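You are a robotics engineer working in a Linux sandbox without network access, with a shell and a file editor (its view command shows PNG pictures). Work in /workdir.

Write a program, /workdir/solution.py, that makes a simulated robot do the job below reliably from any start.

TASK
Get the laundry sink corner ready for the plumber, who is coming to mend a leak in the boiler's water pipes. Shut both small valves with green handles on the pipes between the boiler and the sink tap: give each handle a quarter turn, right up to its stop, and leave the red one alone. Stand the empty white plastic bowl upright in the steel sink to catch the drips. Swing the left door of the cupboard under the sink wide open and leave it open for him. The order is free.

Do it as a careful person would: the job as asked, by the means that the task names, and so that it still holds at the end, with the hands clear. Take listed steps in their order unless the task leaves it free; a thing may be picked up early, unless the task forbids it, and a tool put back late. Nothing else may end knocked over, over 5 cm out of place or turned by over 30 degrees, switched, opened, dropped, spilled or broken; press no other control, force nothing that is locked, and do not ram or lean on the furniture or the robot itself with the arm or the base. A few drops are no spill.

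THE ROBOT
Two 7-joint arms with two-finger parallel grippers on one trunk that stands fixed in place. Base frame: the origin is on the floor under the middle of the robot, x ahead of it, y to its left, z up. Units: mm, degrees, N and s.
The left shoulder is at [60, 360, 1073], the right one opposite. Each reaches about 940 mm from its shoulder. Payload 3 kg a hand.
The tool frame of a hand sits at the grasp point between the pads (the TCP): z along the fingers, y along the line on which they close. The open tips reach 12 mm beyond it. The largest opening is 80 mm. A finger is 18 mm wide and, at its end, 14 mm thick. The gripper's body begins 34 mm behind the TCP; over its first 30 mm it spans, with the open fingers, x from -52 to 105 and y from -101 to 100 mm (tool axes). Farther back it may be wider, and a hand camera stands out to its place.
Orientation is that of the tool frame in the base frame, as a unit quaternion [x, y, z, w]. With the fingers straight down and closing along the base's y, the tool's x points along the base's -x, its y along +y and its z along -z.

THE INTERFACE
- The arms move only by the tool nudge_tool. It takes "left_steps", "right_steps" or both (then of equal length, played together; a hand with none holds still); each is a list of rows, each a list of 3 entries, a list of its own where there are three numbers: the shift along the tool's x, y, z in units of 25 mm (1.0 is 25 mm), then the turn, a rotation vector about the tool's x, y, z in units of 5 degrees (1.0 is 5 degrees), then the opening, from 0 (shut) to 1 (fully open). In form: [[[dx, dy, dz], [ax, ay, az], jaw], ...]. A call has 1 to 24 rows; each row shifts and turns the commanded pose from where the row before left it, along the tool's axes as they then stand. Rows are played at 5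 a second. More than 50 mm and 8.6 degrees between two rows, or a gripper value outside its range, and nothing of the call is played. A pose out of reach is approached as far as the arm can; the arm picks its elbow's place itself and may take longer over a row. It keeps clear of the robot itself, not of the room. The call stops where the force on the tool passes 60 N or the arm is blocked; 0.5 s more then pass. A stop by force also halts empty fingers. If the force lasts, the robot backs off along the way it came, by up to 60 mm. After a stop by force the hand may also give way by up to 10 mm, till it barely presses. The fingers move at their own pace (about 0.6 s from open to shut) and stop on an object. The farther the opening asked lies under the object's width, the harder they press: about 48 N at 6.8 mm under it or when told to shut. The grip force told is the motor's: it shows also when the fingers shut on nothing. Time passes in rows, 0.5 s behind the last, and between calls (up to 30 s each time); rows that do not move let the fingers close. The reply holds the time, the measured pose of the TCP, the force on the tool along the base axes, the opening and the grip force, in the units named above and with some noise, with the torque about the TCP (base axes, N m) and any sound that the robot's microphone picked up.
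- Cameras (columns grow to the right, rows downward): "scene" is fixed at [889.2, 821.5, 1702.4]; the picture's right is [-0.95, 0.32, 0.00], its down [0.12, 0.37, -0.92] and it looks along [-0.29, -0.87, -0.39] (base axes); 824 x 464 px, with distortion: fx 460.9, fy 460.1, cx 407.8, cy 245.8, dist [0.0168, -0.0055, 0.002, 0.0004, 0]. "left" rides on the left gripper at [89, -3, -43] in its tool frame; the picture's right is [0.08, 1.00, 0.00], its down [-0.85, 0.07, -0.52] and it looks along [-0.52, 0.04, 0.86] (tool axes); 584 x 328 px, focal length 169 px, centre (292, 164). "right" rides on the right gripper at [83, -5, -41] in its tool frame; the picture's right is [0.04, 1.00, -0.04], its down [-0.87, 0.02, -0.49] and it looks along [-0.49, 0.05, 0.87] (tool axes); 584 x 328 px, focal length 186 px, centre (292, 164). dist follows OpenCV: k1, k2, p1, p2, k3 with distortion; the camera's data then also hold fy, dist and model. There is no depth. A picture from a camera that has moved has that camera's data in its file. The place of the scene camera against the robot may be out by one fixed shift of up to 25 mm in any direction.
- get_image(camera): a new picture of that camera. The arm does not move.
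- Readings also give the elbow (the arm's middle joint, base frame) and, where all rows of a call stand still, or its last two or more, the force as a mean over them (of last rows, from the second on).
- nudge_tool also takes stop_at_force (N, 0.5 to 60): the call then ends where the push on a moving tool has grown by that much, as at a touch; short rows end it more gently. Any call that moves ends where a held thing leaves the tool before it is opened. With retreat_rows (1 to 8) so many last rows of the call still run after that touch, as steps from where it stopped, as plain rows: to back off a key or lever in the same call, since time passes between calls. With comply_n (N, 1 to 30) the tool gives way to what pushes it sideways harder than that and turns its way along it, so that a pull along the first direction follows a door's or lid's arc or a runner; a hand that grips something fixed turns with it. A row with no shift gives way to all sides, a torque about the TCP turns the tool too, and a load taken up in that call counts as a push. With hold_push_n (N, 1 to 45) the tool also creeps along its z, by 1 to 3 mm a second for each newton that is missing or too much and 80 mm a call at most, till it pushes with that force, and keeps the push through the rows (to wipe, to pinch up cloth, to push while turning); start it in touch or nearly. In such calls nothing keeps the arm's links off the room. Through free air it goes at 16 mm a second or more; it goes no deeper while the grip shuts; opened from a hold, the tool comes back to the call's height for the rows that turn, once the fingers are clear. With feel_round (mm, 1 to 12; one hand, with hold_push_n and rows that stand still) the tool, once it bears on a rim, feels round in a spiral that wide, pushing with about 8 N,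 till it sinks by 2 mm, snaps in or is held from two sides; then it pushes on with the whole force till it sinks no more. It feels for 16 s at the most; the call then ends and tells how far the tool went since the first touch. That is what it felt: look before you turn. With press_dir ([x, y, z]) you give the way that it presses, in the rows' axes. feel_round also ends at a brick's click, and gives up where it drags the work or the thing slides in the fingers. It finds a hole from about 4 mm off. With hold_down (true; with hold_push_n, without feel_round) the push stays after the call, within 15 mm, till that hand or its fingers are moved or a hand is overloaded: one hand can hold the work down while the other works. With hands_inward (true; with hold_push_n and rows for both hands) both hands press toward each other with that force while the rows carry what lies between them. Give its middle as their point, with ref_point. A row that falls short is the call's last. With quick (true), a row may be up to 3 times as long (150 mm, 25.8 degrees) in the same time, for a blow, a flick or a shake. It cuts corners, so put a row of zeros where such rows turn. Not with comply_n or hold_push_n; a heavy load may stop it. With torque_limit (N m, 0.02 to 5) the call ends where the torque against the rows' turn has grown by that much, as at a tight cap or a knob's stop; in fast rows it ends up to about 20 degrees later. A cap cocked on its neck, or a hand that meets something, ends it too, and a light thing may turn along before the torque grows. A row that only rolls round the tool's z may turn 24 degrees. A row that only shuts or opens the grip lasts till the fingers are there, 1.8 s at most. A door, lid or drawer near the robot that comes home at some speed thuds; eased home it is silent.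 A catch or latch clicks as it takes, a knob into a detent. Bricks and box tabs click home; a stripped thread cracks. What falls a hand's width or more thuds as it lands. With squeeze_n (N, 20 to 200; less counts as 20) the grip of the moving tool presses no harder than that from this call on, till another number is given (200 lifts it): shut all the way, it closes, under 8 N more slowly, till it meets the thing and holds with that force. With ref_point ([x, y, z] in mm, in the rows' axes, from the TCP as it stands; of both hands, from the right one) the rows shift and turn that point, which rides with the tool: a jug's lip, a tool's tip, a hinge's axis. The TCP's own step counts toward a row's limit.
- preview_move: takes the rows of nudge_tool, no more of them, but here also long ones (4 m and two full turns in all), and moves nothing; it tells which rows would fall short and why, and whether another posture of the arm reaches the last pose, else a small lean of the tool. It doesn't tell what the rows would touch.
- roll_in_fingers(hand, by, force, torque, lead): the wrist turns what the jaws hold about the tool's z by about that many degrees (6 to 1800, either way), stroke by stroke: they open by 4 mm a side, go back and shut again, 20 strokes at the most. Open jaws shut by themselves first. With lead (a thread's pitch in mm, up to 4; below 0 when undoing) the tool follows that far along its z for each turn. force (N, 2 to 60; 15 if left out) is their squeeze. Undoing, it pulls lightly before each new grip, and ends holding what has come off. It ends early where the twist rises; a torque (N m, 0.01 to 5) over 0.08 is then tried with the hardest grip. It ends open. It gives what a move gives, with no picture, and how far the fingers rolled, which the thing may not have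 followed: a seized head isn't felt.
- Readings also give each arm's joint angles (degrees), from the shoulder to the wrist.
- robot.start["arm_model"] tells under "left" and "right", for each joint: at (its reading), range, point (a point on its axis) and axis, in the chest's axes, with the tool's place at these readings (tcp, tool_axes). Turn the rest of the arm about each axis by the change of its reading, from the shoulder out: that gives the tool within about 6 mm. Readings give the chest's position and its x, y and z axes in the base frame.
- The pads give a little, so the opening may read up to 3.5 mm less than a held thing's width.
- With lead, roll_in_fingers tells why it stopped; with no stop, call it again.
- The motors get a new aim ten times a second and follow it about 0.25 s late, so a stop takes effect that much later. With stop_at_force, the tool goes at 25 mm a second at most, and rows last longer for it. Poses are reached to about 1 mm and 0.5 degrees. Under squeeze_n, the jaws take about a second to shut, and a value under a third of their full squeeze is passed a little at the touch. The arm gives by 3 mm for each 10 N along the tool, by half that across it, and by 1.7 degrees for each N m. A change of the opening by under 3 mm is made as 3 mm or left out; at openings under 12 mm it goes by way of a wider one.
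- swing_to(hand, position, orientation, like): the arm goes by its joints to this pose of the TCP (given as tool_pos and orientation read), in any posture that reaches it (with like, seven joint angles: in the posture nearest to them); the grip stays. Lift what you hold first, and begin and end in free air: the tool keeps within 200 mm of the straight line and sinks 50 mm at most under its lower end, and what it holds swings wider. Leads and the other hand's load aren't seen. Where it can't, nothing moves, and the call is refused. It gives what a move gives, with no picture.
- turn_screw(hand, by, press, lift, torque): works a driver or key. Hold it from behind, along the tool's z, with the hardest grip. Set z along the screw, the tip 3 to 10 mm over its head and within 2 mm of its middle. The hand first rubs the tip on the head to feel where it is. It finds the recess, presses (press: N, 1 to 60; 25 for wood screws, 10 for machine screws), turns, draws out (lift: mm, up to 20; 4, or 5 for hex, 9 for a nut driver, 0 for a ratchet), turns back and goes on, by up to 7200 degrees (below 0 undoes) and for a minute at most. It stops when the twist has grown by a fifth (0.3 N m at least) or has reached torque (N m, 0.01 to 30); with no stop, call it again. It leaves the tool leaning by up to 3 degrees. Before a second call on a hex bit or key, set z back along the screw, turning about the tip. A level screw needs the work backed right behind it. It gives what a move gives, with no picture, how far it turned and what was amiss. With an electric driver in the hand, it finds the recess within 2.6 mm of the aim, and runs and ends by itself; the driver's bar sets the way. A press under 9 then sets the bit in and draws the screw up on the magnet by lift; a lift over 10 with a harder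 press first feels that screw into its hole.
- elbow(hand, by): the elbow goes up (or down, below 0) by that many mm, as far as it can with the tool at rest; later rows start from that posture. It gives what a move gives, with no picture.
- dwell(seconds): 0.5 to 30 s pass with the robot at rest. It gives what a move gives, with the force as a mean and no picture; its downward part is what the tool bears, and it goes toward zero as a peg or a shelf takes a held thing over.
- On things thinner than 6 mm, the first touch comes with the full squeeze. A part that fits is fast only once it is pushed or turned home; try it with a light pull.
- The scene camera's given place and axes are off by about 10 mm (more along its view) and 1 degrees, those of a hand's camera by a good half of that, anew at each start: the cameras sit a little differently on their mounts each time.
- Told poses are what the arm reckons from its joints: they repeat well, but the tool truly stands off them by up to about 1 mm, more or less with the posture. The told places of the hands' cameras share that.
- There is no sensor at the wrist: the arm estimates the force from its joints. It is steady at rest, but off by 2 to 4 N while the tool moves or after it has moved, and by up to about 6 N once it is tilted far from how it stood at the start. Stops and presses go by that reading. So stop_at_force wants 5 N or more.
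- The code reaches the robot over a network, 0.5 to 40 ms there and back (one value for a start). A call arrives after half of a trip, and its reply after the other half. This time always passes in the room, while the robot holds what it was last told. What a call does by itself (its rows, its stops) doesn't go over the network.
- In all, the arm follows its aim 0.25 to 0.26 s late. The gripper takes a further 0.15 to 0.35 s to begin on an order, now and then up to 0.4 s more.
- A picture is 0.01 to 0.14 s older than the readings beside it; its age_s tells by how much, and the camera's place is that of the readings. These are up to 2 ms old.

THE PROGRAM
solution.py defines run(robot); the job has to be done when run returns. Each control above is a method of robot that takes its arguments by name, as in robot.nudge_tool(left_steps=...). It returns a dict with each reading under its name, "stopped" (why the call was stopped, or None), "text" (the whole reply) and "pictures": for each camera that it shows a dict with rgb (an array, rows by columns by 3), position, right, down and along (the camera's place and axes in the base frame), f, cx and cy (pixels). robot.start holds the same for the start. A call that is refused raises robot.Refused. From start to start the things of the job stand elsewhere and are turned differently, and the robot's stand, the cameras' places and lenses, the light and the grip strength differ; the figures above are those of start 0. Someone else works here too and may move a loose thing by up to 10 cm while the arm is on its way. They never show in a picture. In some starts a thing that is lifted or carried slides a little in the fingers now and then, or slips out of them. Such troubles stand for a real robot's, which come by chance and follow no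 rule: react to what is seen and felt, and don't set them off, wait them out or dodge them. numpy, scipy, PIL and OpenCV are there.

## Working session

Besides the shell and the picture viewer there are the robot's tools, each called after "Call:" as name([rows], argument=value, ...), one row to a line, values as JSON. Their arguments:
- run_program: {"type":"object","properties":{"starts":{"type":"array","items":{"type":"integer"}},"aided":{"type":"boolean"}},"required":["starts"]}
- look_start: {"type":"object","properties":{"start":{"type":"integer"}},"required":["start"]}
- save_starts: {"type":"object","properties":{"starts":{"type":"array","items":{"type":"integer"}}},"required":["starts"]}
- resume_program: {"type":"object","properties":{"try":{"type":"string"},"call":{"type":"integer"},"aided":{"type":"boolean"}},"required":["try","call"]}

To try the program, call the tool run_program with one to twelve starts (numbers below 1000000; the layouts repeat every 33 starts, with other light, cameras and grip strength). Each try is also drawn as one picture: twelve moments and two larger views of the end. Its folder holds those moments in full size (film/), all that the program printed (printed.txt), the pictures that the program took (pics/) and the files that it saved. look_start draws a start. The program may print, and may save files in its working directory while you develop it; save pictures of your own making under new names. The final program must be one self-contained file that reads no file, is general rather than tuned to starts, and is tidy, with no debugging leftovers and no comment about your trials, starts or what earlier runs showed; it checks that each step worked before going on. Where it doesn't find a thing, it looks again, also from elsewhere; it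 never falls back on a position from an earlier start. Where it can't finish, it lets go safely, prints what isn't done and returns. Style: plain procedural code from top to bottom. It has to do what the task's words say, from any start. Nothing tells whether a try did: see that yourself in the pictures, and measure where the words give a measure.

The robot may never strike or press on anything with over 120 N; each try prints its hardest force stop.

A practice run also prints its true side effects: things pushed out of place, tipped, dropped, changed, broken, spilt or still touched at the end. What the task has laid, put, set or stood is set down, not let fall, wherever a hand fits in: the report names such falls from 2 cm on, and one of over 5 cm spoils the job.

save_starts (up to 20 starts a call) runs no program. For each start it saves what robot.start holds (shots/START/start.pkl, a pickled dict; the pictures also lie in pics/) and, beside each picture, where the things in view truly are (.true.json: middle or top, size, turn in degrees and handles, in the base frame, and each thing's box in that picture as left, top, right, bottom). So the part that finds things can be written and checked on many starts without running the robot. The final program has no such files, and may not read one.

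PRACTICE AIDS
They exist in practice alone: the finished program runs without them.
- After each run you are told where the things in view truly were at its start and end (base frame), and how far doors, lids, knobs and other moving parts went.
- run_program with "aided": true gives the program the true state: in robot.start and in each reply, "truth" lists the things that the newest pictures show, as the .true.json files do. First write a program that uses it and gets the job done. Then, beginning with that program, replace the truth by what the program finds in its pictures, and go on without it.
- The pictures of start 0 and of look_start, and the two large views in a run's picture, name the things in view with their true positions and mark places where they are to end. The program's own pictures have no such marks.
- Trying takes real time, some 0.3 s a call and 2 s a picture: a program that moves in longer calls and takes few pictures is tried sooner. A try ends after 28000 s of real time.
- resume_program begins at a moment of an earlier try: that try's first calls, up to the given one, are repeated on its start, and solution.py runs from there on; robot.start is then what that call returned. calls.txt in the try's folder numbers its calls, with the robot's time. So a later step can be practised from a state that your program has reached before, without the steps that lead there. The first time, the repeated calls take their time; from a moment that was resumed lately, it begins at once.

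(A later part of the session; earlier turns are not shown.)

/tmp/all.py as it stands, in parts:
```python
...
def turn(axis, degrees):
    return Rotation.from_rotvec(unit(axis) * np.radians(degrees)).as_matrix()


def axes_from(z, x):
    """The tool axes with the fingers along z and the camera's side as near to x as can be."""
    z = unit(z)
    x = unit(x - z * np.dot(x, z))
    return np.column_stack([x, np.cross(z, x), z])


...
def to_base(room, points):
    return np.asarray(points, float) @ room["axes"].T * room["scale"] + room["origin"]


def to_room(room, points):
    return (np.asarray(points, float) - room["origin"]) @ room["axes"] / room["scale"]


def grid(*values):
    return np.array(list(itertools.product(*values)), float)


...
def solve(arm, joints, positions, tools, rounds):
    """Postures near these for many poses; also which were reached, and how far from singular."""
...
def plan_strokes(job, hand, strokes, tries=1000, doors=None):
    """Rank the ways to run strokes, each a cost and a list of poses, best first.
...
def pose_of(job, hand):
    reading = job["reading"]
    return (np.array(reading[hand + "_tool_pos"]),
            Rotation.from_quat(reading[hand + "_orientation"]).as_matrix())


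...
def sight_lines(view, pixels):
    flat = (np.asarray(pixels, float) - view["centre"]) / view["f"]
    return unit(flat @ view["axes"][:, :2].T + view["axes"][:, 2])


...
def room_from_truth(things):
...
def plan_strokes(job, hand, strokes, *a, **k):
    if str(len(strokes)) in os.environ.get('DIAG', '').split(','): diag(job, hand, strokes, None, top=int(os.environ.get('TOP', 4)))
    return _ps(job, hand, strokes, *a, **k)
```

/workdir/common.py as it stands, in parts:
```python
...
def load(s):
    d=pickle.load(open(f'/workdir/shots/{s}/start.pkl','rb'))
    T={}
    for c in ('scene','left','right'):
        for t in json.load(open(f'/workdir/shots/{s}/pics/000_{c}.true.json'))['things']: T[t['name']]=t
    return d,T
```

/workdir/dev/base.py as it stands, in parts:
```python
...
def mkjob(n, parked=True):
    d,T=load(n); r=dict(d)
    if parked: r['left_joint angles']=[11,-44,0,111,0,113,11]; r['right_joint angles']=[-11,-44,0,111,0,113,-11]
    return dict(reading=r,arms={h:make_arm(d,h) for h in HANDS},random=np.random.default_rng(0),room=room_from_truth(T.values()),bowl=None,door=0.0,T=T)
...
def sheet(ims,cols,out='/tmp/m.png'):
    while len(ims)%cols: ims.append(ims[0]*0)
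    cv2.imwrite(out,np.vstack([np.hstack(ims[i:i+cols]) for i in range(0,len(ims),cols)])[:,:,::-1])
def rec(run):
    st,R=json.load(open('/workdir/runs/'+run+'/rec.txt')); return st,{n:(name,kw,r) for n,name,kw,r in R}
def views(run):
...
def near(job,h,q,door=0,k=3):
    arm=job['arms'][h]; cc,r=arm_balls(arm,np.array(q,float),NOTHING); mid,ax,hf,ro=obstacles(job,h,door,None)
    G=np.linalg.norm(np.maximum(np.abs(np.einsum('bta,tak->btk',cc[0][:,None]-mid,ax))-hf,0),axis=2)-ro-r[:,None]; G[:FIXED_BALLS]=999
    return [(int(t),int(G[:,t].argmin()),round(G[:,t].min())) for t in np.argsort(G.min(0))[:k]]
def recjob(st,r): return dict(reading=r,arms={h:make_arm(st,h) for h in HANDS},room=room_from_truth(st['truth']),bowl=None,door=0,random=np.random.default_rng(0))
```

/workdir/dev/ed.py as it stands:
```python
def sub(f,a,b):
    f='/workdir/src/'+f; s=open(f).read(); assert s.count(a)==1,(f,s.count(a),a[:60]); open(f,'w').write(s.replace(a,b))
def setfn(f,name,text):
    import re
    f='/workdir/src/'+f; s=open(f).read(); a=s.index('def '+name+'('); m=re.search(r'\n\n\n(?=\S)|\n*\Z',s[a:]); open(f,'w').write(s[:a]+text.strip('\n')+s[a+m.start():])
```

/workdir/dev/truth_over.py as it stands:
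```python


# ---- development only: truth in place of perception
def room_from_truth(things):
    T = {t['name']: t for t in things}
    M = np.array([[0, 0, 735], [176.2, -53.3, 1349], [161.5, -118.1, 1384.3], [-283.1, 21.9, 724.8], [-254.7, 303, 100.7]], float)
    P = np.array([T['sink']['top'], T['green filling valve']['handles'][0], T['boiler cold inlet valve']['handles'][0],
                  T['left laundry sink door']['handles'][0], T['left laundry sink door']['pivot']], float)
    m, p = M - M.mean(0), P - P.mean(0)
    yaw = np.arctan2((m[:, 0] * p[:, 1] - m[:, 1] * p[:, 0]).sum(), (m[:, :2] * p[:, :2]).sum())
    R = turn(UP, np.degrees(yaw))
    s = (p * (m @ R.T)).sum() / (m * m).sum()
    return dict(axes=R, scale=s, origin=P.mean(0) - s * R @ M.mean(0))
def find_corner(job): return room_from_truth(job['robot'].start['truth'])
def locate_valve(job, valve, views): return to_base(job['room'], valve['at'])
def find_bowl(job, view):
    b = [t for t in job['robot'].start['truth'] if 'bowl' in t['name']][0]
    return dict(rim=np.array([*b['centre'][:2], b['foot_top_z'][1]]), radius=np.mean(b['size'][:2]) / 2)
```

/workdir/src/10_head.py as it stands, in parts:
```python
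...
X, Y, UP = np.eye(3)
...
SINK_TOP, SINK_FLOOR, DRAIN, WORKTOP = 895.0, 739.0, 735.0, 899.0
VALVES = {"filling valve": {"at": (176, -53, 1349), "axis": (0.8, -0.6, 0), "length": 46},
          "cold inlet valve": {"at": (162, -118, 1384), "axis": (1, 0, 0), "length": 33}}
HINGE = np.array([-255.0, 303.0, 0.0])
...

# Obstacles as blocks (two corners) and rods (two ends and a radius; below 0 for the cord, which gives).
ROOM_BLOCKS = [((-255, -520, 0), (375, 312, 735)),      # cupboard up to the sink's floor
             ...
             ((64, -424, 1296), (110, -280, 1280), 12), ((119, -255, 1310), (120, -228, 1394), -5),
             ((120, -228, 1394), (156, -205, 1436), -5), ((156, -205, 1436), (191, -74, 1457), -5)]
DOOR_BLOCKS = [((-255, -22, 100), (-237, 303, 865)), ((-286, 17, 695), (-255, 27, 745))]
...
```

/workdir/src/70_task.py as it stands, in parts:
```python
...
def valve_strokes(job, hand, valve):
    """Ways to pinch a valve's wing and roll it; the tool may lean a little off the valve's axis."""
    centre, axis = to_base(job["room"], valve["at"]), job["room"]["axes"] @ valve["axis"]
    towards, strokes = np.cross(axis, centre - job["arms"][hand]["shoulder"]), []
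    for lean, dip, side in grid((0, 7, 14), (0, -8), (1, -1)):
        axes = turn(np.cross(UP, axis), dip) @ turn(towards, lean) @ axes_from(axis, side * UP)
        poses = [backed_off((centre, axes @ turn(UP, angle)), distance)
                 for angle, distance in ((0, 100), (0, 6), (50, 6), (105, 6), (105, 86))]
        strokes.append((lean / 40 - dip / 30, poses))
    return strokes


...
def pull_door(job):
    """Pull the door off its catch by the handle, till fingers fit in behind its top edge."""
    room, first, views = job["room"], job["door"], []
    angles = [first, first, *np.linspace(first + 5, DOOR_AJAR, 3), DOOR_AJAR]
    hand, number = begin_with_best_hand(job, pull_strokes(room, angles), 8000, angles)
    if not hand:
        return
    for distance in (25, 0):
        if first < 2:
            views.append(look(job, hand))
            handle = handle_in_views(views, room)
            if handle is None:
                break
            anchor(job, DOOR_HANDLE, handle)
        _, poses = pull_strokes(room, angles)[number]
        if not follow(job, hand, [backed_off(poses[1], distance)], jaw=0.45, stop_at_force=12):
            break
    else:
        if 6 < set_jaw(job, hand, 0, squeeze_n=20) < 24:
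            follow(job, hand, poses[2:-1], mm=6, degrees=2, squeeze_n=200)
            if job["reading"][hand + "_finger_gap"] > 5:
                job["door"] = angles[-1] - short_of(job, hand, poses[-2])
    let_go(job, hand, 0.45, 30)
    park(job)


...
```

Call:
run_program(starts=[124,130,125,100,110,109,114,123])

```text
start 124: the program ran to its end; ended at 183 s after 113 calls; force stops 0; side effects: none; picture: runs/018_start124/film.png
truly, at the start (base frame, mm): green filling valve middle [876.0, -209.0, 1327.0], turned to 90.0 degrees (shut 0.0, open 90.0); boiler cold inlet valve middle [861.0, -271.0, 1362.0], turned to 90.0 degrees (shut 0.0, open 90.0); white plastic bowl middle [523.0, 454.0, 919.0], turned 102.0 degrees; sink top [704.0, -149.0, 727.0], turned 178.0 degrees; left laundry sink door middle [469.0, -2.0, 480.0], turned to 0.0 degrees (shut 0.0, open 105.0)
truly, at the end (base frame, mm): green filling valve middle [876.0, -209.0, 1327.0], turned to -0.0 degrees (shut 0.0, open 90.0); boiler cold inlet valve middle [861.0, -271.0, 1362.0], turned to 0.1 degrees (shut 0.0, open 90.0); white plastic bowl middle [707.0, -155.0, 764.0], turned 103.0 degrees; sink top [704.0, -149.0, 727.0], turned 178.0 degrees; left laundry sink door middle [316.0, 107.0, 480.0], turned to 72.4 degrees (shut 0.0, open 105.0); laundry light switch middle [134.0, -630.0, 1236.0], turned to 10.0 degrees (shut 0.0, open 10.0); pantry light switch middle [134.0, -630.0, 1157.0], turned to 10.0 degrees (shut 0.0, open 10.0)
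truly, parts that move: green filling valve turns from 0 (shut) to 90 (open) degrees: 90 at the start, -0 to 90 on the way, -0 at the end; boiler cold inlet valve turns from 0 (shut) to 90 (open) degrees: 90 at the start, 0.1 to 90 on the way, 0.1 at the end; left laundry sink door turns from 0 (shut) to 105 (open) degrees: 0 at the start, 0 to 72.8 on the way, 72.4 at the end; heating flow valve turns from 0 (shut) to 90 (open) degrees: 90 at the start, 90 to 90 on the way, 90 at the end; swan neck spout turns from -40 (shut) to 40 (open) degrees: 0 at the start, 0 to 0 on the way, 0 at the end; wall soap dispenser lid turns from 0 (shut) to 70 (open) degrees: -0 at the start, -0 to -0 on the way, -0 at the end; hot tap turns from 0 (shut) to 80 (open) degrees: 0 at the start, 0 to 0 on the way, 0 at the end; soap dispenser button slides from 0 (shut) to 10 (open) mm: -0 at the start, -0 to -0 on the way, -0 at the end
93 nudge !!STOP stopped in row 22 (right hand): the force on the tool changed by as much as was asked; the commanded pose now lies on the row's li

start 130: the program ran to its end; ended at 168 s after 109 calls; force stops 0; side effects: none; picture: runs/018_start130/film.png
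truly, at the start (base frame, mm): green filling valve middle [581.0, -636.0, 1253.0], turned to 90.0 degrees (shut 0.0, open 90.0); boiler cold inlet valve middle [533.0, -673.0, 1286.0], turned to 90.0 degrees (shut 0.0, open 90.0); white plastic bowl middle [723.0, -38.0, 865.0], turned -167.0 degrees; sink top [487.0, -490.0, 682.0], turned 140.0 degrees; left laundry sink door middle [397.0, -242.0, 448.0], turned to 0.0 degrees (shut 0.0, open 105.0); boiler control flap middle [470.0, -551.0, 1689.0], turned to 0.0 degrees (shut 0.0, open 150.0); boiler cord middle [356.0, -769.0, 1212.0]; heating flow valve middle [654.0, -673.0, 1307.0], turned to 90.0 degrees (shut 0.0, open 90.0)
truly, at the end (base frame, mm): green filling valve middle [581.0, -636.0, 1253.0], turned to -0.0 degrees (shut 0.0, open 90.0); boiler cold inlet valve middle [533.0, -673.0, 1286.0], turned to 0.2 degrees (shut 0.0, open 90.0); white plastic bowl middle [496.0, -499.0, 716.0], turned -171.0 degrees; sink top [487.0, -490.0, 682.0], turned 140.0 degrees; left laundry sink door middle [388.0, -8.0, 448.0], turned to 101.6 degrees (shut 0.0, open 105.0); boiler control flap middle [470.0, -551.0, 1689.0], turned to 0.0 degrees (shut 0.0, open 150.0); boiler cord middle [356.0, -769.0, 1211.0]; heating flow valve middle [654.0, -673.0, 1307.0], turned to 90.0 degrees (shut 0.0, open 90.0)
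truly, parts that move: green filling valve turns from 0 (shut) to 90 (open) degrees: 90 at the start, -0 to 90 on the way, -0 at the end; boiler cold inlet valve turns from 0 (shut) to 90 (open) degrees: 90 at the start, 0.2 to 90 on the way, 0.2 at the end; left laundry sink door turns from 0 (shut) to 105 (open) degrees: 0 at the start, 0 to 101.6 on the way, 101.6 at the end; boiler control flap turns from 0 (shut) to 150 (open) degrees: 0 at the start, 0 to 0 on the way, 0 at the end; heating flow valve turns from 0 (shut) to 90 (open) degrees: 90 at the start, 90 to 90 on the way, 90 at the end; swan neck spout turns from -40 (shut) to 40 (open) degrees: 0 at the start, 0 to 0 on the way, 0 at the end; wall soap dispenser lid turns from 0 (shut) to 70 (open) degrees: -0 at the start, -0 to -0 on the way, -0 at the end; hot tap turns from 0 (shut) to 80 (open) degrees: 0 at the start, 0 to 0 on the way, 0 at the end
20 nudge !!STOP stopped in row 1 (right hand): the force on the tool changed by as much as was asked; the commanded pose now lies on the row's lin

start 125: the program ran to its end; ended at 224 s after 157 calls; force stops 1, the hardest at 60 N; side effects: none; picture: runs/018_start125/film.png
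truly, at the start (base frame, mm): green filling valve middle [840.0, -592.0, 1245.0], turned to 90.0 degrees (shut 0.0, open 90.0); boiler cold inlet valve middle [823.0, -649.0, 1278.0], turned to 90.0 degrees (shut 0.0, open 90.0); white plastic bowl middle [546.0, -39.0, 860.0], turned 49.0 degrees; sink top [681.0, -527.0, 679.0], turned 175.0 degrees; left laundry sink door middle [466.0, -378.0, 446.0], turned to 0.0 degrees (shut 0.0, open 105.0)
truly, at the end (base frame, mm): green filling valve middle [840.0, -592.0, 1245.0], turned to -0.0 degrees (shut 0.0, open 90.0); boiler cold inlet valve middle [823.0, -649.0, 1278.0], turned to -0.0 degrees (shut 0.0, open 90.0); white plastic bowl middle [682.0, -522.0, 713.0], turned 47.0 degrees; sink top [681.0, -527.0, 679.0], turned 175.0 degrees; left laundry sink door middle [324.0, -198.0, 446.0], turned to 99.1 degrees (shut 0.0, open 105.0)
truly, parts that move: green filling valve turns from 0 (shut) to 90 (open) degrees: 90 at the start, -0 to 90 on the way, -0 at the end; boiler cold inlet valve turns from 0 (shut) to 90 (open) degrees: 90 at the start, -0 to 90 on the way, -0 at the end; left laundry sink door turns from 0 (shut) to 105 (open) degrees: 0 at the start, 0 to 99.1 on the way, 99.1 at the end; heating flow valve turns from 0 (shut) to 90 (open) degrees: 90 at the start, 90 to 90 on the way, 90 at the end; swan neck spout turns from -40 (shut) to 40 (open) degrees: 0 at the start, 0 to 0 on the way, 0 at the end; wall soap dispenser lid turns from 0 (shut) to 70 (open) degrees: -0 at the start, -0 to -0 on the way, -0 at the end; hot tap turns from 0 (shut) to 80 (open) degrees: 0 at the start, 0 to 0 on the way, 0 at the end; soap dispenser button slides from 0 (shut) to 9 (open) mm: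 -0 at the start, -0 to -0 on the way, -0 at the end
28 nudge !!STOP stopped in row 1 (right hand): the force on the tool passed its limit at 60 N (the readings are from after the stop); the commande

start 100: the program ran to its end; ended at 190 s after 124 calls; force stops 0; side effects: none; picture: runs/018_start100/film.png
truly, at the start (base frame, mm): green filling valve middle [614.0, -682.0, 1352.0], turned to 90.0 degrees (shut 0.0, open 90.0); boiler cold inlet valve middle [563.0, -723.0, 1387.0], turned to 90.0 degrees (shut 0.0, open 90.0); white plastic bowl middle [766.0, 80.0, 932.0], turned -38.0 degrees; sink top [510.0, -526.0, 735.0], turned 141.0 degrees; left laundry sink door middle [408.0, -261.0, 482.0], turned to 0.0 degrees (shut 0.0, open 105.0)
truly, at the end (base frame, mm): green filling valve middle [614.0, -682.0, 1352.0], turned to 0.2 degrees (shut 0.0, open 90.0); boiler cold inlet valve middle [563.0, -723.0, 1387.0], turned to 0.1 degrees (shut 0.0, open 90.0); white plastic bowl middle [517.0, -529.0, 772.0], turned -45.0 degrees; sink top [510.0, -526.0, 735.0], turned 141.0 degrees; left laundry sink door middle [392.0, -10.0, 482.0], turned to 100.6 degrees (shut 0.0, open 105.0); boiler cord middle [374.0, -829.0, 1306.0]
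truly, parts that move: green filling valve turns from 0 (shut) to 90 (open) degrees: 90 at the start, 0.2 to 90 on the way, 0.2 at the end; boiler cold inlet valve turns from 0 (shut) to 90 (open) degrees: 90 at the start, 0.1 to 90 on the way, 0.1 at the end; left laundry sink door turns from 0 (shut) to 105 (open) degrees: 0 at the start, 0 to 100.6 on the way, 100.6 at the end; heating flow valve turns from 0 (shut) to 90 (open) degrees: 90 at the start, 90 to 90 on the way, 90 at the end; swan neck spout turns from -40 (shut) to 40 (open) degrees: 0 at the start, 0 to 0 on the way, 0 at the end; wall soap dispenser lid turns from 0 (shut) to 70 (open) degrees: -0 at the start, -0 to -0 on the way, -0 at the end; hot tap turns from 0 (shut) to 80 (open) degrees: 0 at the start, 0 to 0 on the way, 0 at the end; soap dispenser button slides from 0 (shut) to 10 (open) mm: -0 at the start, -0 to -0 on the way, -0 at the end

start 110: the program ran to its end; ended at 224 s after 145 calls; force stops 0; side effects: none; picture: runs/018_start110/film.png
truly, at the start (base frame, mm): green filling valve middle [903.0, -595.0, 1254.0], turned to 90.0 degrees (shut 0.0, open 90.0); boiler cold inlet valve middle [887.0, -653.0, 1287.0], turned to 90.0 degrees (shut 0.0, open 90.0); white plastic bowl middle [577.0, -81.0, 864.0], turned 4.0 degrees; sink top [740.0, -534.0, 681.0], turned 177.0 degrees; left laundry sink door middle [519.0, -389.0, 446.0], turned to 0.0 degrees (shut 0.0, open 105.0)
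truly, at the end (base frame, mm): green filling valve middle [903.0, -595.0, 1254.0], turned to 0.0 degrees (shut 0.0, open 90.0); boiler cold inlet valve middle [887.0, -653.0, 1287.0], turned to -0.0 degrees (shut 0.0, open 90.0); white plastic bowl middle [744.0, -536.0, 716.0], turned 0.0 degrees; sink top [740.0, -534.0, 681.0], turned 177.0 degrees; left laundry sink door middle [371.0, -207.0, 446.0], turned to 100.8 degrees (shut 0.0, open 105.0)
truly, parts that move: green filling valve turns from 0 (shut) to 90 (open) degrees: 90 at the start, 0 to 90 on the way, 0 at the end; boiler cold inlet valve turns from 0 (shut) to 90 (open) degrees: 90 at the start, -0 to 90 on the way, -0 at the end; left laundry sink door turns from 0 (shut) to 105 (open) degrees: 0 at the start, 0 to 100.8 on the way, 100.8 at the end; heating flow valve turns from 0 (shut) to 90 (open) degrees: 90 at the start, 90 to 90 on the way, 90 at the end; swan neck spout turns from -40 (shut) to 40 (open) degrees: 0 at the start, 0 to 0 on the way, 0 at the end; wall soap dispenser lid turns from 0 (shut) to 70 (open) degrees: -0 at the start, -0 to -0 on the way, -0 at the end; hot tap turns from 0 (shut) to 80 (open) degrees: 0 at the start, 0 to 0 on the way, 0 at the end; soap dispenser button slides from 0 (shut) to 10 (open) mm: -0 at the start, -0 to -0 on the way, -0 at the end

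start 109: the program ran to its end; ended at 166 s after 108 calls; force stops 0; side effects: none; picture: runs/018_start109/film.png
truly, at the start (base frame, mm): green filling valve middle [936.0, -402.0, 1269.0], turned to 90.0 degrees (shut 0.0, open 90.0); boiler cold inlet valve middle [930.0, -463.0, 1302.0], turned to 90.0 degrees (shut 0.0, open 90.0); white plastic bowl middle [593.0, 16.0, 875.0], turned 152.0 degrees; sink top [763.0, -369.0, 690.0], turned -174.0 degrees; left laundry sink door middle [518.0, -264.0, 453.0], turned to 0.0 degrees (shut 0.0, open 105.0)
truly, at the end (base frame, mm): green filling valve middle [936.0, -402.0, 1269.0], turned to -0.0 degrees (shut 0.0, open 90.0); boiler cold inlet valve middle [930.0, -463.0, 1302.0], turned to 0.2 degrees (shut 0.0, open 90.0); white plastic bowl middle [763.0, -366.0, 726.0], turned 150.0 degrees; sink top [763.0, -369.0, 690.0], turned -174.0 degrees; left laundry sink door middle [339.0, -110.0, 453.0], turned to 100.4 degrees (shut 0.0, open 105.0)
truly, parts that move: green filling valve turns from 0 (shut) to 90 (open) degrees: 90 at the start, -0 to 90 on the way, -0 at the end; boiler cold inlet valve turns from 0 (shut) to 90 (open) degrees: 90 at the start, 0.2 to 90 on the way, 0.2 at the end; left laundry sink door turns from 0 (shut) to 105 (open) degrees: 0 at the start, 0 to 100.4 on the way, 100.4 at the end; heating flow valve turns from 0 (shut) to 90 (open) degrees: 90 at the start, 90 to 90 on the way, 90 at the end; swan neck spout turns from -40 (shut) to 40 (open) degrees: 0 at the start, 0 to 0 on the way, 0 at the end; wall soap dispenser lid turns from 0 (shut) to 70 (open) degrees: -0 at the start, -0 to -0 on the way, -0 at the end; hot tap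 turns from 0 (shut) to 80 (open) degrees: 0 at the start, 0 to 0 on the way, 0 at the end; soap dispenser button slides from 0 (shut) to 10 (open) mm: -0 at the start, -0 to -0 on the way, -0 at the end

start 114: the program ran to its end; ended at 218 s after 145 calls; force stops 0; side effects: none; picture: runs/018_start114/film.png
truly, at the start (base frame, mm): green filling valve middle [918.0, -534.0, 1224.0], turned to 90.0 degrees (shut 0.0, open 90.0); boiler cold inlet valve middle [910.0, -592.0, 1257.0], turned to 90.0 degrees (shut 0.0, open 90.0); white plastic bowl middle [609.0, 12.0, 844.0], turned -5.0 degrees; sink top [753.0, -496.0, 665.0], turned -176.0 degrees; left laundry sink door middle [520.0, -384.0, 436.0], turned to 0.0 degrees (shut 0.0, open 105.0)
truly, at the end (base frame, mm): green filling valve middle [918.0, -534.0, 1224.0], turned to 0.1 degrees (shut 0.0, open 90.0); boiler cold inlet valve middle [910.0, -592.0, 1257.0], turned to 0.1 degrees (shut 0.0, open 90.0); white plastic bowl middle [743.0, -499.0, 699.0], turned -11.0 degrees; sink top [753.0, -496.0, 665.0], turned -176.0 degrees; left laundry sink door middle [353.0, -229.0, 436.0], turned to 100.4 degrees (shut 0.0, open 105.0)
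truly, parts that move: green filling valve turns from 0 (shut) to 90 (open) degrees: 90 at the start, 0.1 to 90 on the way, 0.1 at the end; boiler cold inlet valve turns from 0 (shut) to 90 (open) degrees: 90 at the start, 0 to 90 on the way, 0.1 at the end; left laundry sink door turns from 0 (shut) to 105 (open) degrees: 0 at the start, 0 to 100.4 on the way, 100.4 at the end; heating flow valve turns from 0 (shut) to 90 (open) degrees: 90 at the start, 90 to 90 on the way, 90 at the end; swan neck spout turns from -40 (shut) to 40 (open) degrees: 0 at the start, 0 to 0 on the way, 0 at the end; wall soap dispenser lid turns from 0 (shut) to 70 (open) degrees: -0 at the start, -0 to -0 on the way, -0 at the end; hot tap turns from 0 (shut) to 80 (open) degrees: 0 at the start, 0 to 0 on the way, 0 at the end; soap dispenser button slides from 0 (shut) to 9 (open) mm: -0 at the start, -0 to -0 on the way, -0 at the end
73 swing !!POSTURE

start 123: the program ran to its end; ended at 193 s after 127 calls; force stops 0; side effects: none; picture: runs/018_start123/film.png
truly, at the start (base frame, mm): green filling valve middle [544.0, -794.0, 1388.0], turned to 90.0 degrees (shut 0.0, open 90.0); boiler cold inlet valve middle [487.0, -829.0, 1425.0], turned to 90.0 degrees (shut 0.0, open 90.0); white plastic bowl middle [863.0, -17.0, 958.0], turned 170.0 degrees; sink top [461.0, -622.0, 756.0], turned 133.0 degrees; left laundry sink door middle [395.0, -337.0, 497.0], turned to 0.0 degrees (shut 0.0, open 105.0)
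truly, at the end (base frame, mm): green filling valve middle [544.0, -794.0, 1388.0], turned to 0.0 degrees (shut 0.0, open 90.0); boiler cold inlet valve middle [487.0, -829.0, 1425.0], turned to -0.0 degrees (shut 0.0, open 90.0); white plastic bowl middle [461.0, -627.0, 795.0], turned 171.0 degrees; sink top [461.0, -622.0, 756.0], turned 133.0 degrees; left laundry sink door middle [412.0, -83.0, 497.0], turned to 99.3 degrees (shut 0.0, open 105.0)
truly, parts that move: green filling valve turns from 0 (shut) to 90 (open) degrees: 90 at the start, 0 to 90 on the way, 0 at the end; boiler cold inlet valve turns from 0 (shut) to 90 (open) degrees: 90 at the start, -0 to 90 on the way, -0 at the end; left laundry sink door turns from 0 (shut) to 105 (open) degrees: 0 at the start, 0 to 99.3 on the way, 99.3 at the end; heating flow valve turns from 0 (shut) to 90 (open) degrees: 90 at the start, 90 to 90 on the way, 90 at the end; swan neck spout turns from -40 (shut) to 40 (open) degrees: 0 at the start, 0 to 0 on the way, 0 at the end; wall soap dispenser lid turns from 0 (shut) to 70 (open) degrees: -0 at the start, -0 to -0 on the way, -0 at the end; hot tap turns from 0 (shut) to 80 (open) degrees: 0 at the start, 0 to 0 on the way, 0 at the end; soap dispenser button slides from 0 (shut) to 11 (open) mm: -0 at the start, -0 to -0 on the way, -0 at the end
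31 swing !!POSTURE  
85 nudge !!SHORT time: 116.5
```

```bash
cd /workdir && echo 125; grep -v "plan_route" runs/018_start125/trace.txt | sed -n '/^2[2-9] /,/^3[0-4] /p' | sed -E 's/ +/ /g' | cut -c1-200 | head -20; echo 130;  sed -n '/^1[7-9] /,/^2[3] /p' runs/018_start130/trace.txt | sed -E 's/ +/ /g' | cut -c1-200 | head -14; echo 123; python3 - <<'E'
import json
st,R=json.load(open('/workdir/runs/018_start123/rec.txt'))
for n,name,kw,r in R:
    if n==85: print(r['text'][-500:])
E
```

```text
125
22 swing right t 28.7 q [ -32 6 10 102 107 26 -117] F [-2 -2 0] Tz 0.11 gap 27.6 dq 8 
23 swing right t 29.7 q [ -33 6 10 102 119 26 -126] F [-3 -2 -1] Tz -0.01 gap 27.6 dq 7 
24 swing right t 30.9 q [ -20 6 -4 103 132 27 -134] F [-4 -1 0] Tz -0.05 gap 27.6 dq 1 
25 image right 
 > sight_valve turned 0 cpu 0.01
 > meeting_point sup 0.69 cpu 0.00
26 nudge right t 32.1 q [ -18 19 -4 84 128 22 -128] F [-3 -1 0] Tz -0.02 gap 27.6 3 rows {} 
27 image right 
 > sight_valve turned 0 cpu 0.01
 > meeting_point sup 0.69 cpu 0.00
28 nudge right t 33.4 q [ -18 22 -4 81 127 21 -128] F [-3 -1 0] Tz -0.03 gap 27.6 1 rows {'stop_at_force': 8} !!STOP stopped in row 1 (right hand): the force on the tool passed its limit at 60 N (the 
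29 nudge right t 34.7 q [ -18 22 -4 81 128 21 -127] F [-3 0 0] Tz -0.05 gap 12.2 4 rows {'squeeze_n': 20} 
30 nudge right t 36.8 q [-26 22 8 81 126 19 -45] F [-3 0 -2] Tz 0.07 gap 12.2 4 rows {'squeeze_n': 200} 
130
17 image right 
 > sight_valve turned 0 cpu 0.01
 > meeting_point sup 0.75 cpu 0.00
18 nudge right t 19.7 q [ -19 -26 -14 132 -154 20 -30] F [2 3 0] Tz -0.16 gap 28.1 3 rows {} 
19 image right 
 > sight_valve turned 0 cpu 0.01
 > meeting_point sup 0.75 cpu 0.00
20 nudge right t 21.2 q [ -18 -23 -14 130 -155 20 -30] F [ 0 3 -1] Tz -0.11 gap 28.1 1 rows {'stop_at_force': 8} !!STOP stopped in row 1 (right hand): the force on the tool changed by as much as was a
21 nudge right t 22.6 q [ -18 -23 -15 130 -155 20 -29] F [-1 4 0] Tz 0.04 gap 12.2 4 rows {'squeeze_n': 20} 
22 nudge right t 24.5 q [ 6 -28 -36 132 -148 25 39] F [4 9 5] Tz -0.29 gap 12.2 4 rows {'squeeze_n': 200} 
23 nudge right t 26.8 q [ 10 -30 -39 132 -147 26 49] F [1 6 0] Tz -0.20 gap 12.1 12 rows {'torque_limit': 0.4} STOP row 7 the torque grew by the amount 
123
t_wrist_torque: [0.2, -1.09, -0.06]
right_finger_gap: 22.0
right_gripper_force: 59.4
right_joint angles: [18.2, 38.5, 18.9, 153.0, -63.5, 79.7, -16.1]
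right_elbow: [297.1, -254.2, 1271.9]
right hand out of reach, approached as far as the arm can: row 9 (row 9: the arm would meet the robot's body; short by 5.0 mm and 1.0 degrees)
right joints allow a turn about the tool's z of: [0.0, -100.0]
chest position: [0.1, -0.0, 1073.1]
chest axes: [[1.0, 0.0, -0.0003], [0.0, 1.0, 0.0], [0.0003, 0.0, 1.0]]
```

Call:
save_starts(starts=[125,130,123])

```text
shots/125: start.pkl, pics/000_scene.true.json, pics/000_right.true.json, pics/000_left.true.json
shots/130: start.pkl, pics/000_scene.true.json, pics/000_right.true.json, pics/000_left.true.json
shots/123: start.pkl, pics/000_scene.true.json, pics/000_right.true.json, pics/000_left.true.json
```

```bash
cd /workdir && cat dev/base.py | head -40; cat common.py | head -20; sed -n '/^7[89] /,/^10[0-3] /p' runs/018_start123/trace.txt | grep -v "swing\|plan_route" | sed -E 's/ +/ /g' | cut -c1-170 | head -24
```

```text
import os; os.environ['OPENBLAS_NUM_THREADS']='1'
import sys,glob,time,pickle; sys.path[:0]=['/workdir']
from common import load
src=''.join(open(f).read() for f in sorted(glob.glob('/workdir/src/*.py')))+open('/workdir/dev/truth_over.py').read().split('def find_corner')[0]+open('/workdir/dev/diag.py').read()
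open('/tmp/allb.py','w').write(src); exec(compile(src,'/tmp/allb.py','exec'))
cv2.setNumThreads(1)
def mkjob(n, parked=True):
    d,T=load(n); r=dict(d)
    if parked: r['left_joint angles']=[11,-44,0,111,0,113,11]; r['right_joint angles']=[-11,-44,0,111,0,113,-11]
    return dict(reading=r,arms={h:make_arm(d,h) for h in HANDS},random=np.random.default_rng(0),room=room_from_truth(T.values()),bowl=None,door=0.0,T=T)
import json,re
def run_views(run):
    n=int(run.split('start')[-1]); job=mkjob(n%33,False); V=[]
    if os.path.exists(f'/workdir/shots/{n}'): job=mkjob(n,False); sh={h:camera_shift(job,h)[0] for h in HANDS}
    else: sh={h:np.array(v) for h,v in json.load(open(run+'/shift.txt')).items()}
    for f in sorted(glob.glob(run+'/pics/*.png')):
        k,h=os.path.basename(f)[:-4].split('_')
        if h=='scene': continue
        c=json.load(open(f[:-3]+'json')); c['rgb']=cv2.imread(f)[:,:,::-1]; A=np.column_stack([c['right'],c['down'],c['along']])
        if k=='000': sh[h]=A.T@pose_of(job,h)[1]@sh[h]; continue
        v=make_view(c,A@sh[h]); v['name']=f; v['hand']=h; V.append(v)
    return job,V
def sheet(ims,cols,out='/tmp/m.png'):
    while len(ims)%cols: ims.append(ims[0]*0)
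    cv2.imwrite(out,np.vstack([np.hstack(ims[i:i+cols]) for i in range(0,len(ims),cols)])[:,:,::-1])
def rec(run):
    st,R=json.load(open('/workdir/runs/'+run+'/rec.txt')); return st,{n:(name,kw,r) for n,name,kw,r in R}
def views(run):
    st,R=rec(run); sh=json.load(open('/workdir/runs/'+run+'/shift.txt')); rooms=json.load(open('/workdir/runs/'+run+'/rooms.txt'))
    F=[f for f in sorted(glob.glob('/workdir/runs/'+run+'/pics/*.png')) if '/000_' not in f]; V={}; last=st; T={t['name']:t for t in st.get('truth',[])}
    for n,(name,kw,r) in R.items():
        T={**T,**{t['name']:t for t in r.get('truth',[])}}
        if name!='get_image': last=r; continue
        if len(V)>=len(F): break
        f=F[len(V)]; h=kw['camera']; c=json.load(open(f[:-3]+'json')); c['rgb']=cv2.imread(f)[:,:,::-1]; pose=pose_of({'reading':last},h)
        v=make_view(c,pose[1]@sh[h]); rm=rooms[len(V)]; v.update(name=f,hand=h,T=T,pose=pose,room=rm and {k:np.array(x) for k,x in rm.items()},true=room_from_truth(st['truth']) if 'truth' in st else None); V[n]=v
    return V
def near(job,h,q,door=0,k=3):
    arm=job['arms'][h]; cc,r=arm_balls(arm,np.array(q,float),NOTHING); mid,ax,hf,ro=obstacles(job,h,door,None)
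    G=np.linalg.norm(np.maximum(np.abs(np.einsum('bta,tak->btk',cc[0][:,None]-mid,ax))-hf,0),axis=2)-ro-r[:,None]; G[:FIXED_BALLS]=999
import pickle,json,glob,numpy as np
np.set_printoptions(suppress=True,linewidth=220,precision=2)
def load(s):
    d=pickle.load(open(f'/workdir/shots/{s}/start.pkl','rb'))
    T={}
    for c in ('scene','left','right'):
        for t in json.load(open(f'/workdir/shots/{s}/pics/000_{c}.true.json'))['things']: T[t['name']]=t
    return d,T
80 image right 
 > handle_in_views sup 0.64 cpu 0.06
81 nudge right t 110.5 q [ 18 36 18 156 -72 80 -18] F [ 1 0 -2] Tz -0.35 gap 35.7 2 rows {'stop_at_force': 12} 
82 image right 
 > handle_in_views sup 0.62 cpu 0.10
83 nudge right t 112.3 q [ 17 38 14 157 -76 79 -17] F [ 0 0 -2] Tz -0.24 gap 35.7 2 rows {'stop_at_force': 12} 
84 nudge right t 114.2 q [ 17 38 14 156 -77 79 -17] F [ 6 1 -2] Tz 0.10 gap 23.2 1 rows {'squeeze_n': 20} 
85 nudge right t 116.5 q [ 18 38 19 153 -64 80 -16] F [10 4 -7] Tz 1.08 gap 22.0 19 rows {'squeeze_n': 200} !!SHORT time: 116.5 
86 nudge right t 118.0 q [ 18 38 19 153 -64 80 -16] F [ 1 -2 -2] Tz 0.02 gap 36.1 1 rows {} 
87 nudge right t 119.0 q [ 19 37 22 152 -58 82 -20] F [ 0 -2 -3] Tz -0.08 gap 36.1 2 rows {} 
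 > plan_strokes right strokes 3 ways 821 best ('0.23', 1, 'cost 0.00', 'move 83', [17, -46, -13, 111, -10, 114, -40]) cpu 0.10
93 image right 
94 image left 
 > door_in_views seen None felt 8.6 sup 0.07 cpu 0.03
 > plan_strokes right strokes 160 ways 498 best ('1.29', 136, 'cost 0.94', 'move 80', [36, 34, 12, 151, -50, 76, -25]) cpu 1.05
 > plan_strokes left strokes 160 ways 158 best ('1.71', 157, 'cost 1.02', 'move 134', [65, 48, 8, 98, 124, 26, -111]) cpu 0.91
100 nudge right t 138.1 q [ 35 35 9 153 -53 74 -24] F [ 0 0 -3] Tz -0.22 gap 36.1 1 rows {'stop_at_force': 12} 
```

```bash
cd /workdir && python3 - <<'E'
exec(open('dev/base.py').read())
for s,ns in ((125,(26,28,29,30)),(130,(18,20,21,22))):
    d,T=load(s); st,R=rec('018_start%d'%s); room=room_from_truth(T.values())
    t=T['boiler cold inlet valve']; print({k:v for k,v in t.items() if k in('centre','size','handles')},room['scale'])
    for n in ns:
        p,A=pose_of({'reading':R[n][2]},'right'); print(n,(p-t['handles'][0])@room['axes'],'z',A[:,2]@room['axes'],'x',A[:,0]@room['axes'],R[n][1]['right_steps'][0][0] if n==ns[1] else '')
    print(R[ns[1]][2]['stopped'])
    job=recjob(st,R[ns[1]][2]) if 'truth' in st else None
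    j=mkjob(s,False); j['reading']=R[ns[1]][2]; print(near(j,'right',R[ns[1]][2]['right_joint angles']))
V=views('018_start125'); print(V.keys())
sheet([cv2.resize(V[n]['rgb'],None,fx=1.2,fy=1.2) for n in (25,27)],2)
E
```

```text
{'centre': [823.0, -649.0, 1278.0], 'handles': [[820.0, -649.0, 1278.0]]} 0.9226666052124958
26 [-22.14  -1.66   2.1 ] z [ 1.    0.01 -0.  ] x [-0.  0. -1.] 
28 [-10.73  -2.35   0.6 ] z [ 1.    0.01 -0.  ] x [-0.  0. -1.] [0.05282952109686769, 0.003541435786562666, 0.6261693754126142]
29 [-10.71  -1.45   0.6 ] z [1.   0.01 0.  ] x [ 0.    0.02 -1.  ] 
30 [-10.87  -1.96   0.2 ] z [ 1.    0.01 -0.  ] x [-0.01  1.   -0.07] 
stopped in row 1 (right hand): the force on the tool passed its limit at 60 N (the readings are from after the stop); the commanded pose is now the measured one
[(33, 22, 10), (34, 22, 11), (35, 22, 56)]
{'centre': [533.0, -673.0, 1286.0], 'handles': [[531.0, -671.0, 1286.0]]} 0.9294879611817178
18 [-19.23  -0.8   -1.4 ] z [1. 0. 0.] x [-0. -0.  1.] 
20 [-5.24  0.94 -2.5 ] z [ 1. -0.  0.] x [-0.  0.  1.] [-0.05110061687151739, -0.046441575446919424, 0.659715834998027]
21 [-5.93  0.36 -3.1 ] z [ 1. -0.  0.] x [-0.   -0.01  1.  ] 
22 [-5.79  3.75  0.  ] z [1. 0. 0.] x [ 0.   -1.    0.08] 
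stopped in row 1 (right hand): the force on the tool changed by as much as was asked; the commanded pose now lies on the row's line, as far along as the tool got
[(33, 21, 11), (34, 21, 11), (35, 21, 55)]
dict_keys([1, 3, 5, 12, 25, 27, 34, 48, 56, 58, 67, 73, 74, 84, 86, 99, 100, 133, 134, 150, 151])
```

View /tmp/m.png

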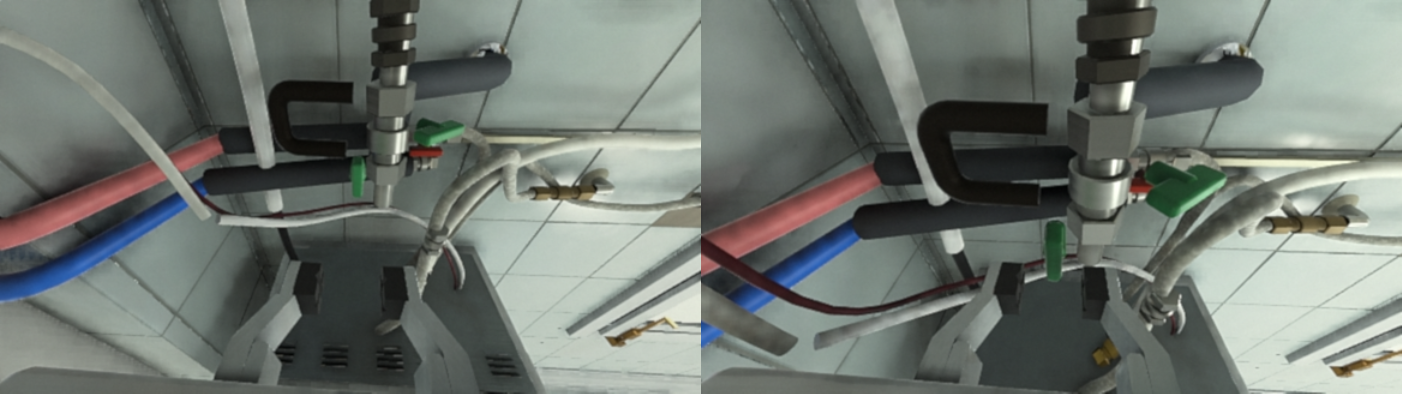

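```bash
cd /workdir && python3 - <<'E'
exec(open('dev/base.py').read())
d,T=load(125); room=room_from_truth(T.values()); V=views('018_start125')
def tri(ps):
    W=np.zeros((3,3)); t=np.zeros(3)
    for n,p in ps:
        l=sight_lines(V[n],np.array(p)/1.2); A=np.eye(3)-np.outer(l,l); W+=A; t+=A@V[n]['position']
    return np.linalg.solve(W,t)
st,R=rec('018_start125'); p,A=pose_of({'reading':R[28][2]},'right')
for name,a,b in (('cord end',(208,217),(84,345)),('static end',(220,220),(114,342)),('valve',(359,177),(355,250)),('nipple',(383,205),(392,260)),('fill',(438,130),(483,187))):
    P=tri([(25,a),(27,b)]); print(name,to_room(room,P),'tool',(P-p)@A)
print({k:v for k,v in load(130)[1]['boiler cord'].items()})
E
grep -l "passed its limit" runs/*/trace.txt | while read f; do echo $f; grep "passed its limit" $f | sed -E 's/ +/ /g' | cut -c1-210; done
```

```text
cord end [ 113.28 -227.78 1388.96] tool [ -3.82 -98.1  -35.15]
static end [ 116.73 -222.99 1395.43] tool [ -9.78 -93.69 -31.94]
valve [ 164.71 -118.65 1385.94] tool [-0.82  2.16 13.2 ]
nipple [ 206.78  -86.4  1453.25] tool [-62.91  31.73  52.19]
fill [ 175.82  -56.74 1346.9 ] tool [35.34 59.08 24.01]
{'name': 'boiler cord', 'centre': [356.0, -769.0, 1212.0], 'corners': [[247.0, -828.0, 1173.0], [432.0, -719.0, 1291.0], [432.0, -719.0, 1291.0], [247.0, -828.0, 1173.0]], 'top_z': 1291.0, 'box': [65, 47, 138, 180]}
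runs/014_start5/trace.txt
7 nudge right t 8.4 q [ 19 39 -4 51 -95 44 -86] F [-1.8, 0.2, -1.4] Tz -0.67 gap 15.6 1 rows {} STOP stopped in row 1 (right hand): the force on the tool passed its limit at 70 N (the readings are from after th
runs/015_start25/trace.txt
20 nudge right t 21.4 q [ -7 22 13 71 -119 7 -66] F [-4 0 -1] Tz -0.50 gap 31.5 1 rows {} [-0.0, 90.0, ([523, 454, 919], 0), 0.0] !!STOP stopped in row 1 (right hand): the force on the tool passed its limit at 
28 nudge right t 27.8 q [ -7 22 12 71 -116 8 -67] F [-2 -1 -3] Tz -0.46 gap 31.5 1 rows {} [-0.0, 90.0, ([523, 454, 919], 0), 0.0] !!STOP stopped in row 1 (right hand): the force on the tool passed its limit at
runs/016_start31/trace.txt
208 nudge left t 285.3 q [ 81 44 -8 106 2 11 -32] F [-1 0 0] Tz 0.04 gap 9.9 3 rows {'stop_at_force': 10} [-0.0, -0.0, ([492, -487, 717], 4), 21.1] !!STOP stopped in row 3 (left hand): the force on the tool pas
runs/018_start125/trace.txt
28 nudge right t 33.4 q [ -18 22 -4 81 127 21 -128] F [-3 -1 0] Tz -0.03 gap 27.6 1 rows {'stop_at_force': 8} !!STOP stopped in row 1 (right hand): the force on the tool passed its limit at 60 N (the readings a
```

```bash
cd /workdir && python3 - <<'E'
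exec(open('dev/ed.py').read())
sub('10_head.py','''"axis": (0.8, -0.6, 0), "length": 46},''','''"axis": (0.8, -0.6, 0), "length": 46, "swivels": (0,)},''')
sub('10_head.py','''"axis": (1, 0, 0), "length": 33}}''','''"axis": (1, 0, 0), "length": 33, "swivels": (0, -7)}}''')
sub('10_head.py','''((156, -205, 1436), (191, -74, 1457), -5)]''','''((156, -205, 1436), (191, -74, 1457), -5),
             ((117, -228, 1388), (120, -224, 1396), 5)]''')
sub('10_head.py','below 0 for the cord, which gives','below 0 where the cord gives')
sub('70_task.py','''    for lean, dip, side in grid((0, 7, 14), (0, -8), (1, -1)):
        axes = turn(np.cross(UP, axis), dip) @ turn(towards, lean) @ axes_from(axis, side * UP)
''','''    for lean, dip, swivel, side in grid((0, 7, 14), (0, -8), valve["swivels"], (1, -1)):
        axes = turn(UP, swivel) @ turn(np.cross(UP, axis), dip) @ turn(towards, lean) @ axes_from(axis, side * UP)
''')
sub('70_task.py','''strokes.append((lean / 40 - dip / 30, poses))''','''strokes.append(((lean - swivel) / 40 - dip / 30, poses))''')
E
python3 - <<'E'
exec(open('dev/base.py').read())
for n in range(33):
    job=mkjob(n); v=VALVES['cold inlet valve']; S=valve_strokes(job,'right',v); W=plan_strokes(job,'right',S,4000)
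    G=grid((0, 7, 14), (0, -8), v["swivels"], (1, -1))
    if not W: print(n,'NONE'); continue
    c,k,q=W[0]; P=to_base(job['room'],(117,-228,1390)); p,A=S[k][1][1]; l=(P-p)@A
    e=to_room(job['room'],job['T']['boiler cord']['corners'][1]).round() if 'boiler cord' in job['T'] else ''
    print(n,'%.2f'%job['room']['scale'],'%.2f'%c,G[k].astype(int),'r %.0f z %.0f'%(np.hypot(*l[:2]),l[2]),e)
E
```

```text
0 1.05 0.52 [ 0  0 -7  1] r 120 z -27 
1 1.00 0.52 [ 0  0 -7  1] r 115 z -25 
2 1.05 0.48 [ 0  0 -7 -1] r 121 z -27 
3 1.04 0.52 [ 0  0 -7  1] r 119 z -26 
4 1.00 0.52 [ 0  0 -7  1] r 115 z -25 
5 1.01 0.52 [ 0  0 -7  1] r 116 z -26 
6 1.04 0.51 [ 0  0 -7  1] r 120 z -27 
7 1.04 0.51 [ 0  0 -7  1] r 120 z -27 
8 1.00 0.52 [ 0  0 -7  1] r 115 z -25 
9 1.03 0.52 [ 0  0 -7  1] r 118 z -26 
10 0.94 0.98 [ 0  0 -7 -1] r 108 z -23 
11 0.93 0.83 [ 0  0 -7 -1] r 107 z -23 
12 1.01 0.52 [ 0  0 -7  1] r 116 z -26 
13 1.02 0.52 [ 0  0 -7  1] r 117 z -26 
14 1.02 0.50 [ 0  0 -7  1] r 117 z -26 
15 0.91 0.83 [ 0  0 -7 -1] r 105 z -22 
16 1.05 0.49 [ 0  0 -7  1] r 121 z -27 
17 1.00 0.53 [ 0  0 -7  1] r 115 z -25 
18 0.93 0.66 [ 0  0 -7  1] r 107 z -23 
19 1.00 0.52 [ 0  0 -7  1] r 115 z -25 
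20 0.93 0.78 [ 0  0 -7 -1] r 106 z -23 
21 1.01 0.51 [ 0  0 -7  1] r 116 z -26 
22 1.01 0.51 [ 0  0 -7  1] r 115 z -25 
23 1.02 0.50 [ 0  0 -7  1] r 117 z -26 
24 1.03 0.51 [ 0  0 -7  1] r 118 z -26 
25 0.98 0.57 [ 0  0 -7  1] r 112 z -25 
26 0.92 0.86 [ 0  0 -7 -1] r 106 z -23 
27 1.05 0.52 [ 0  0 -7 -1] r 121 z -27 [ 114. -227. 1390.]
28 1.04 0.51 [ 0  0 -7  1] r 120 z -27 
29 1.03 0.50 [ 0  0 -7  1] r 119 z -26 [ 113. -226. 1390.]
30 1.03 0.49 [ 0  0 -7  1] r 118 z -26 
31 0.93 0.67 [ 0  0 -7  1] r 107 z -23 [ 114. -227. 1390.]
32 1.05 0.52 [ 0  0 -7  1] r 121 z -27 
```

```bash
cd /workdir && python3 - <<'E'
exec(open('dev/ed.py').read())
sub('10_head.py','"swivels": (0,)','"swivel": 0')
sub('10_head.py','"swivels": (0, -7)','"swivel": -7')
sub('10_head.py','((117, -228, 1388), (120, -224, 1396), 5)','((114, -228, 1388), (118, -224, 1396), 5)')
sub('70_task.py','''    """Ways to pinch a valve's wing and roll it; the tool may lean a little off the valve's axis."""
    centre, axis = to_base(job["room"], valve["at"]), job["room"]["axes"] @ valve["axis"]
''','''    """Ways to pinch a valve's wing and roll it. The tool swivels clear of the cord, and may lean for reach."""
    centre, axis = to_base(job["room"], valve["at"]), job["room"]["axes"] @ turn(UP, valve["swivel"]) @ valve["axis"]
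''')
sub('70_task.py','''    for lean, dip, swivel, side in grid((0, 7, 14), (0, -8), valve["swivels"], (1, -1)):
        axes = turn(UP, swivel) @ turn(''','''    for lean, dip, side in grid((0, 7, 14), (0, -8), (1, -1)):
        axes = turn(''')
sub('70_task.py','(lean - swivel) / 40','lean / 40')
sub('70_task.py','squeeze_n=20) < 24:','squeeze_n=20) < 30:')
E
./mk.sh dev/trace.py
```

```text
1044 solution.py
```

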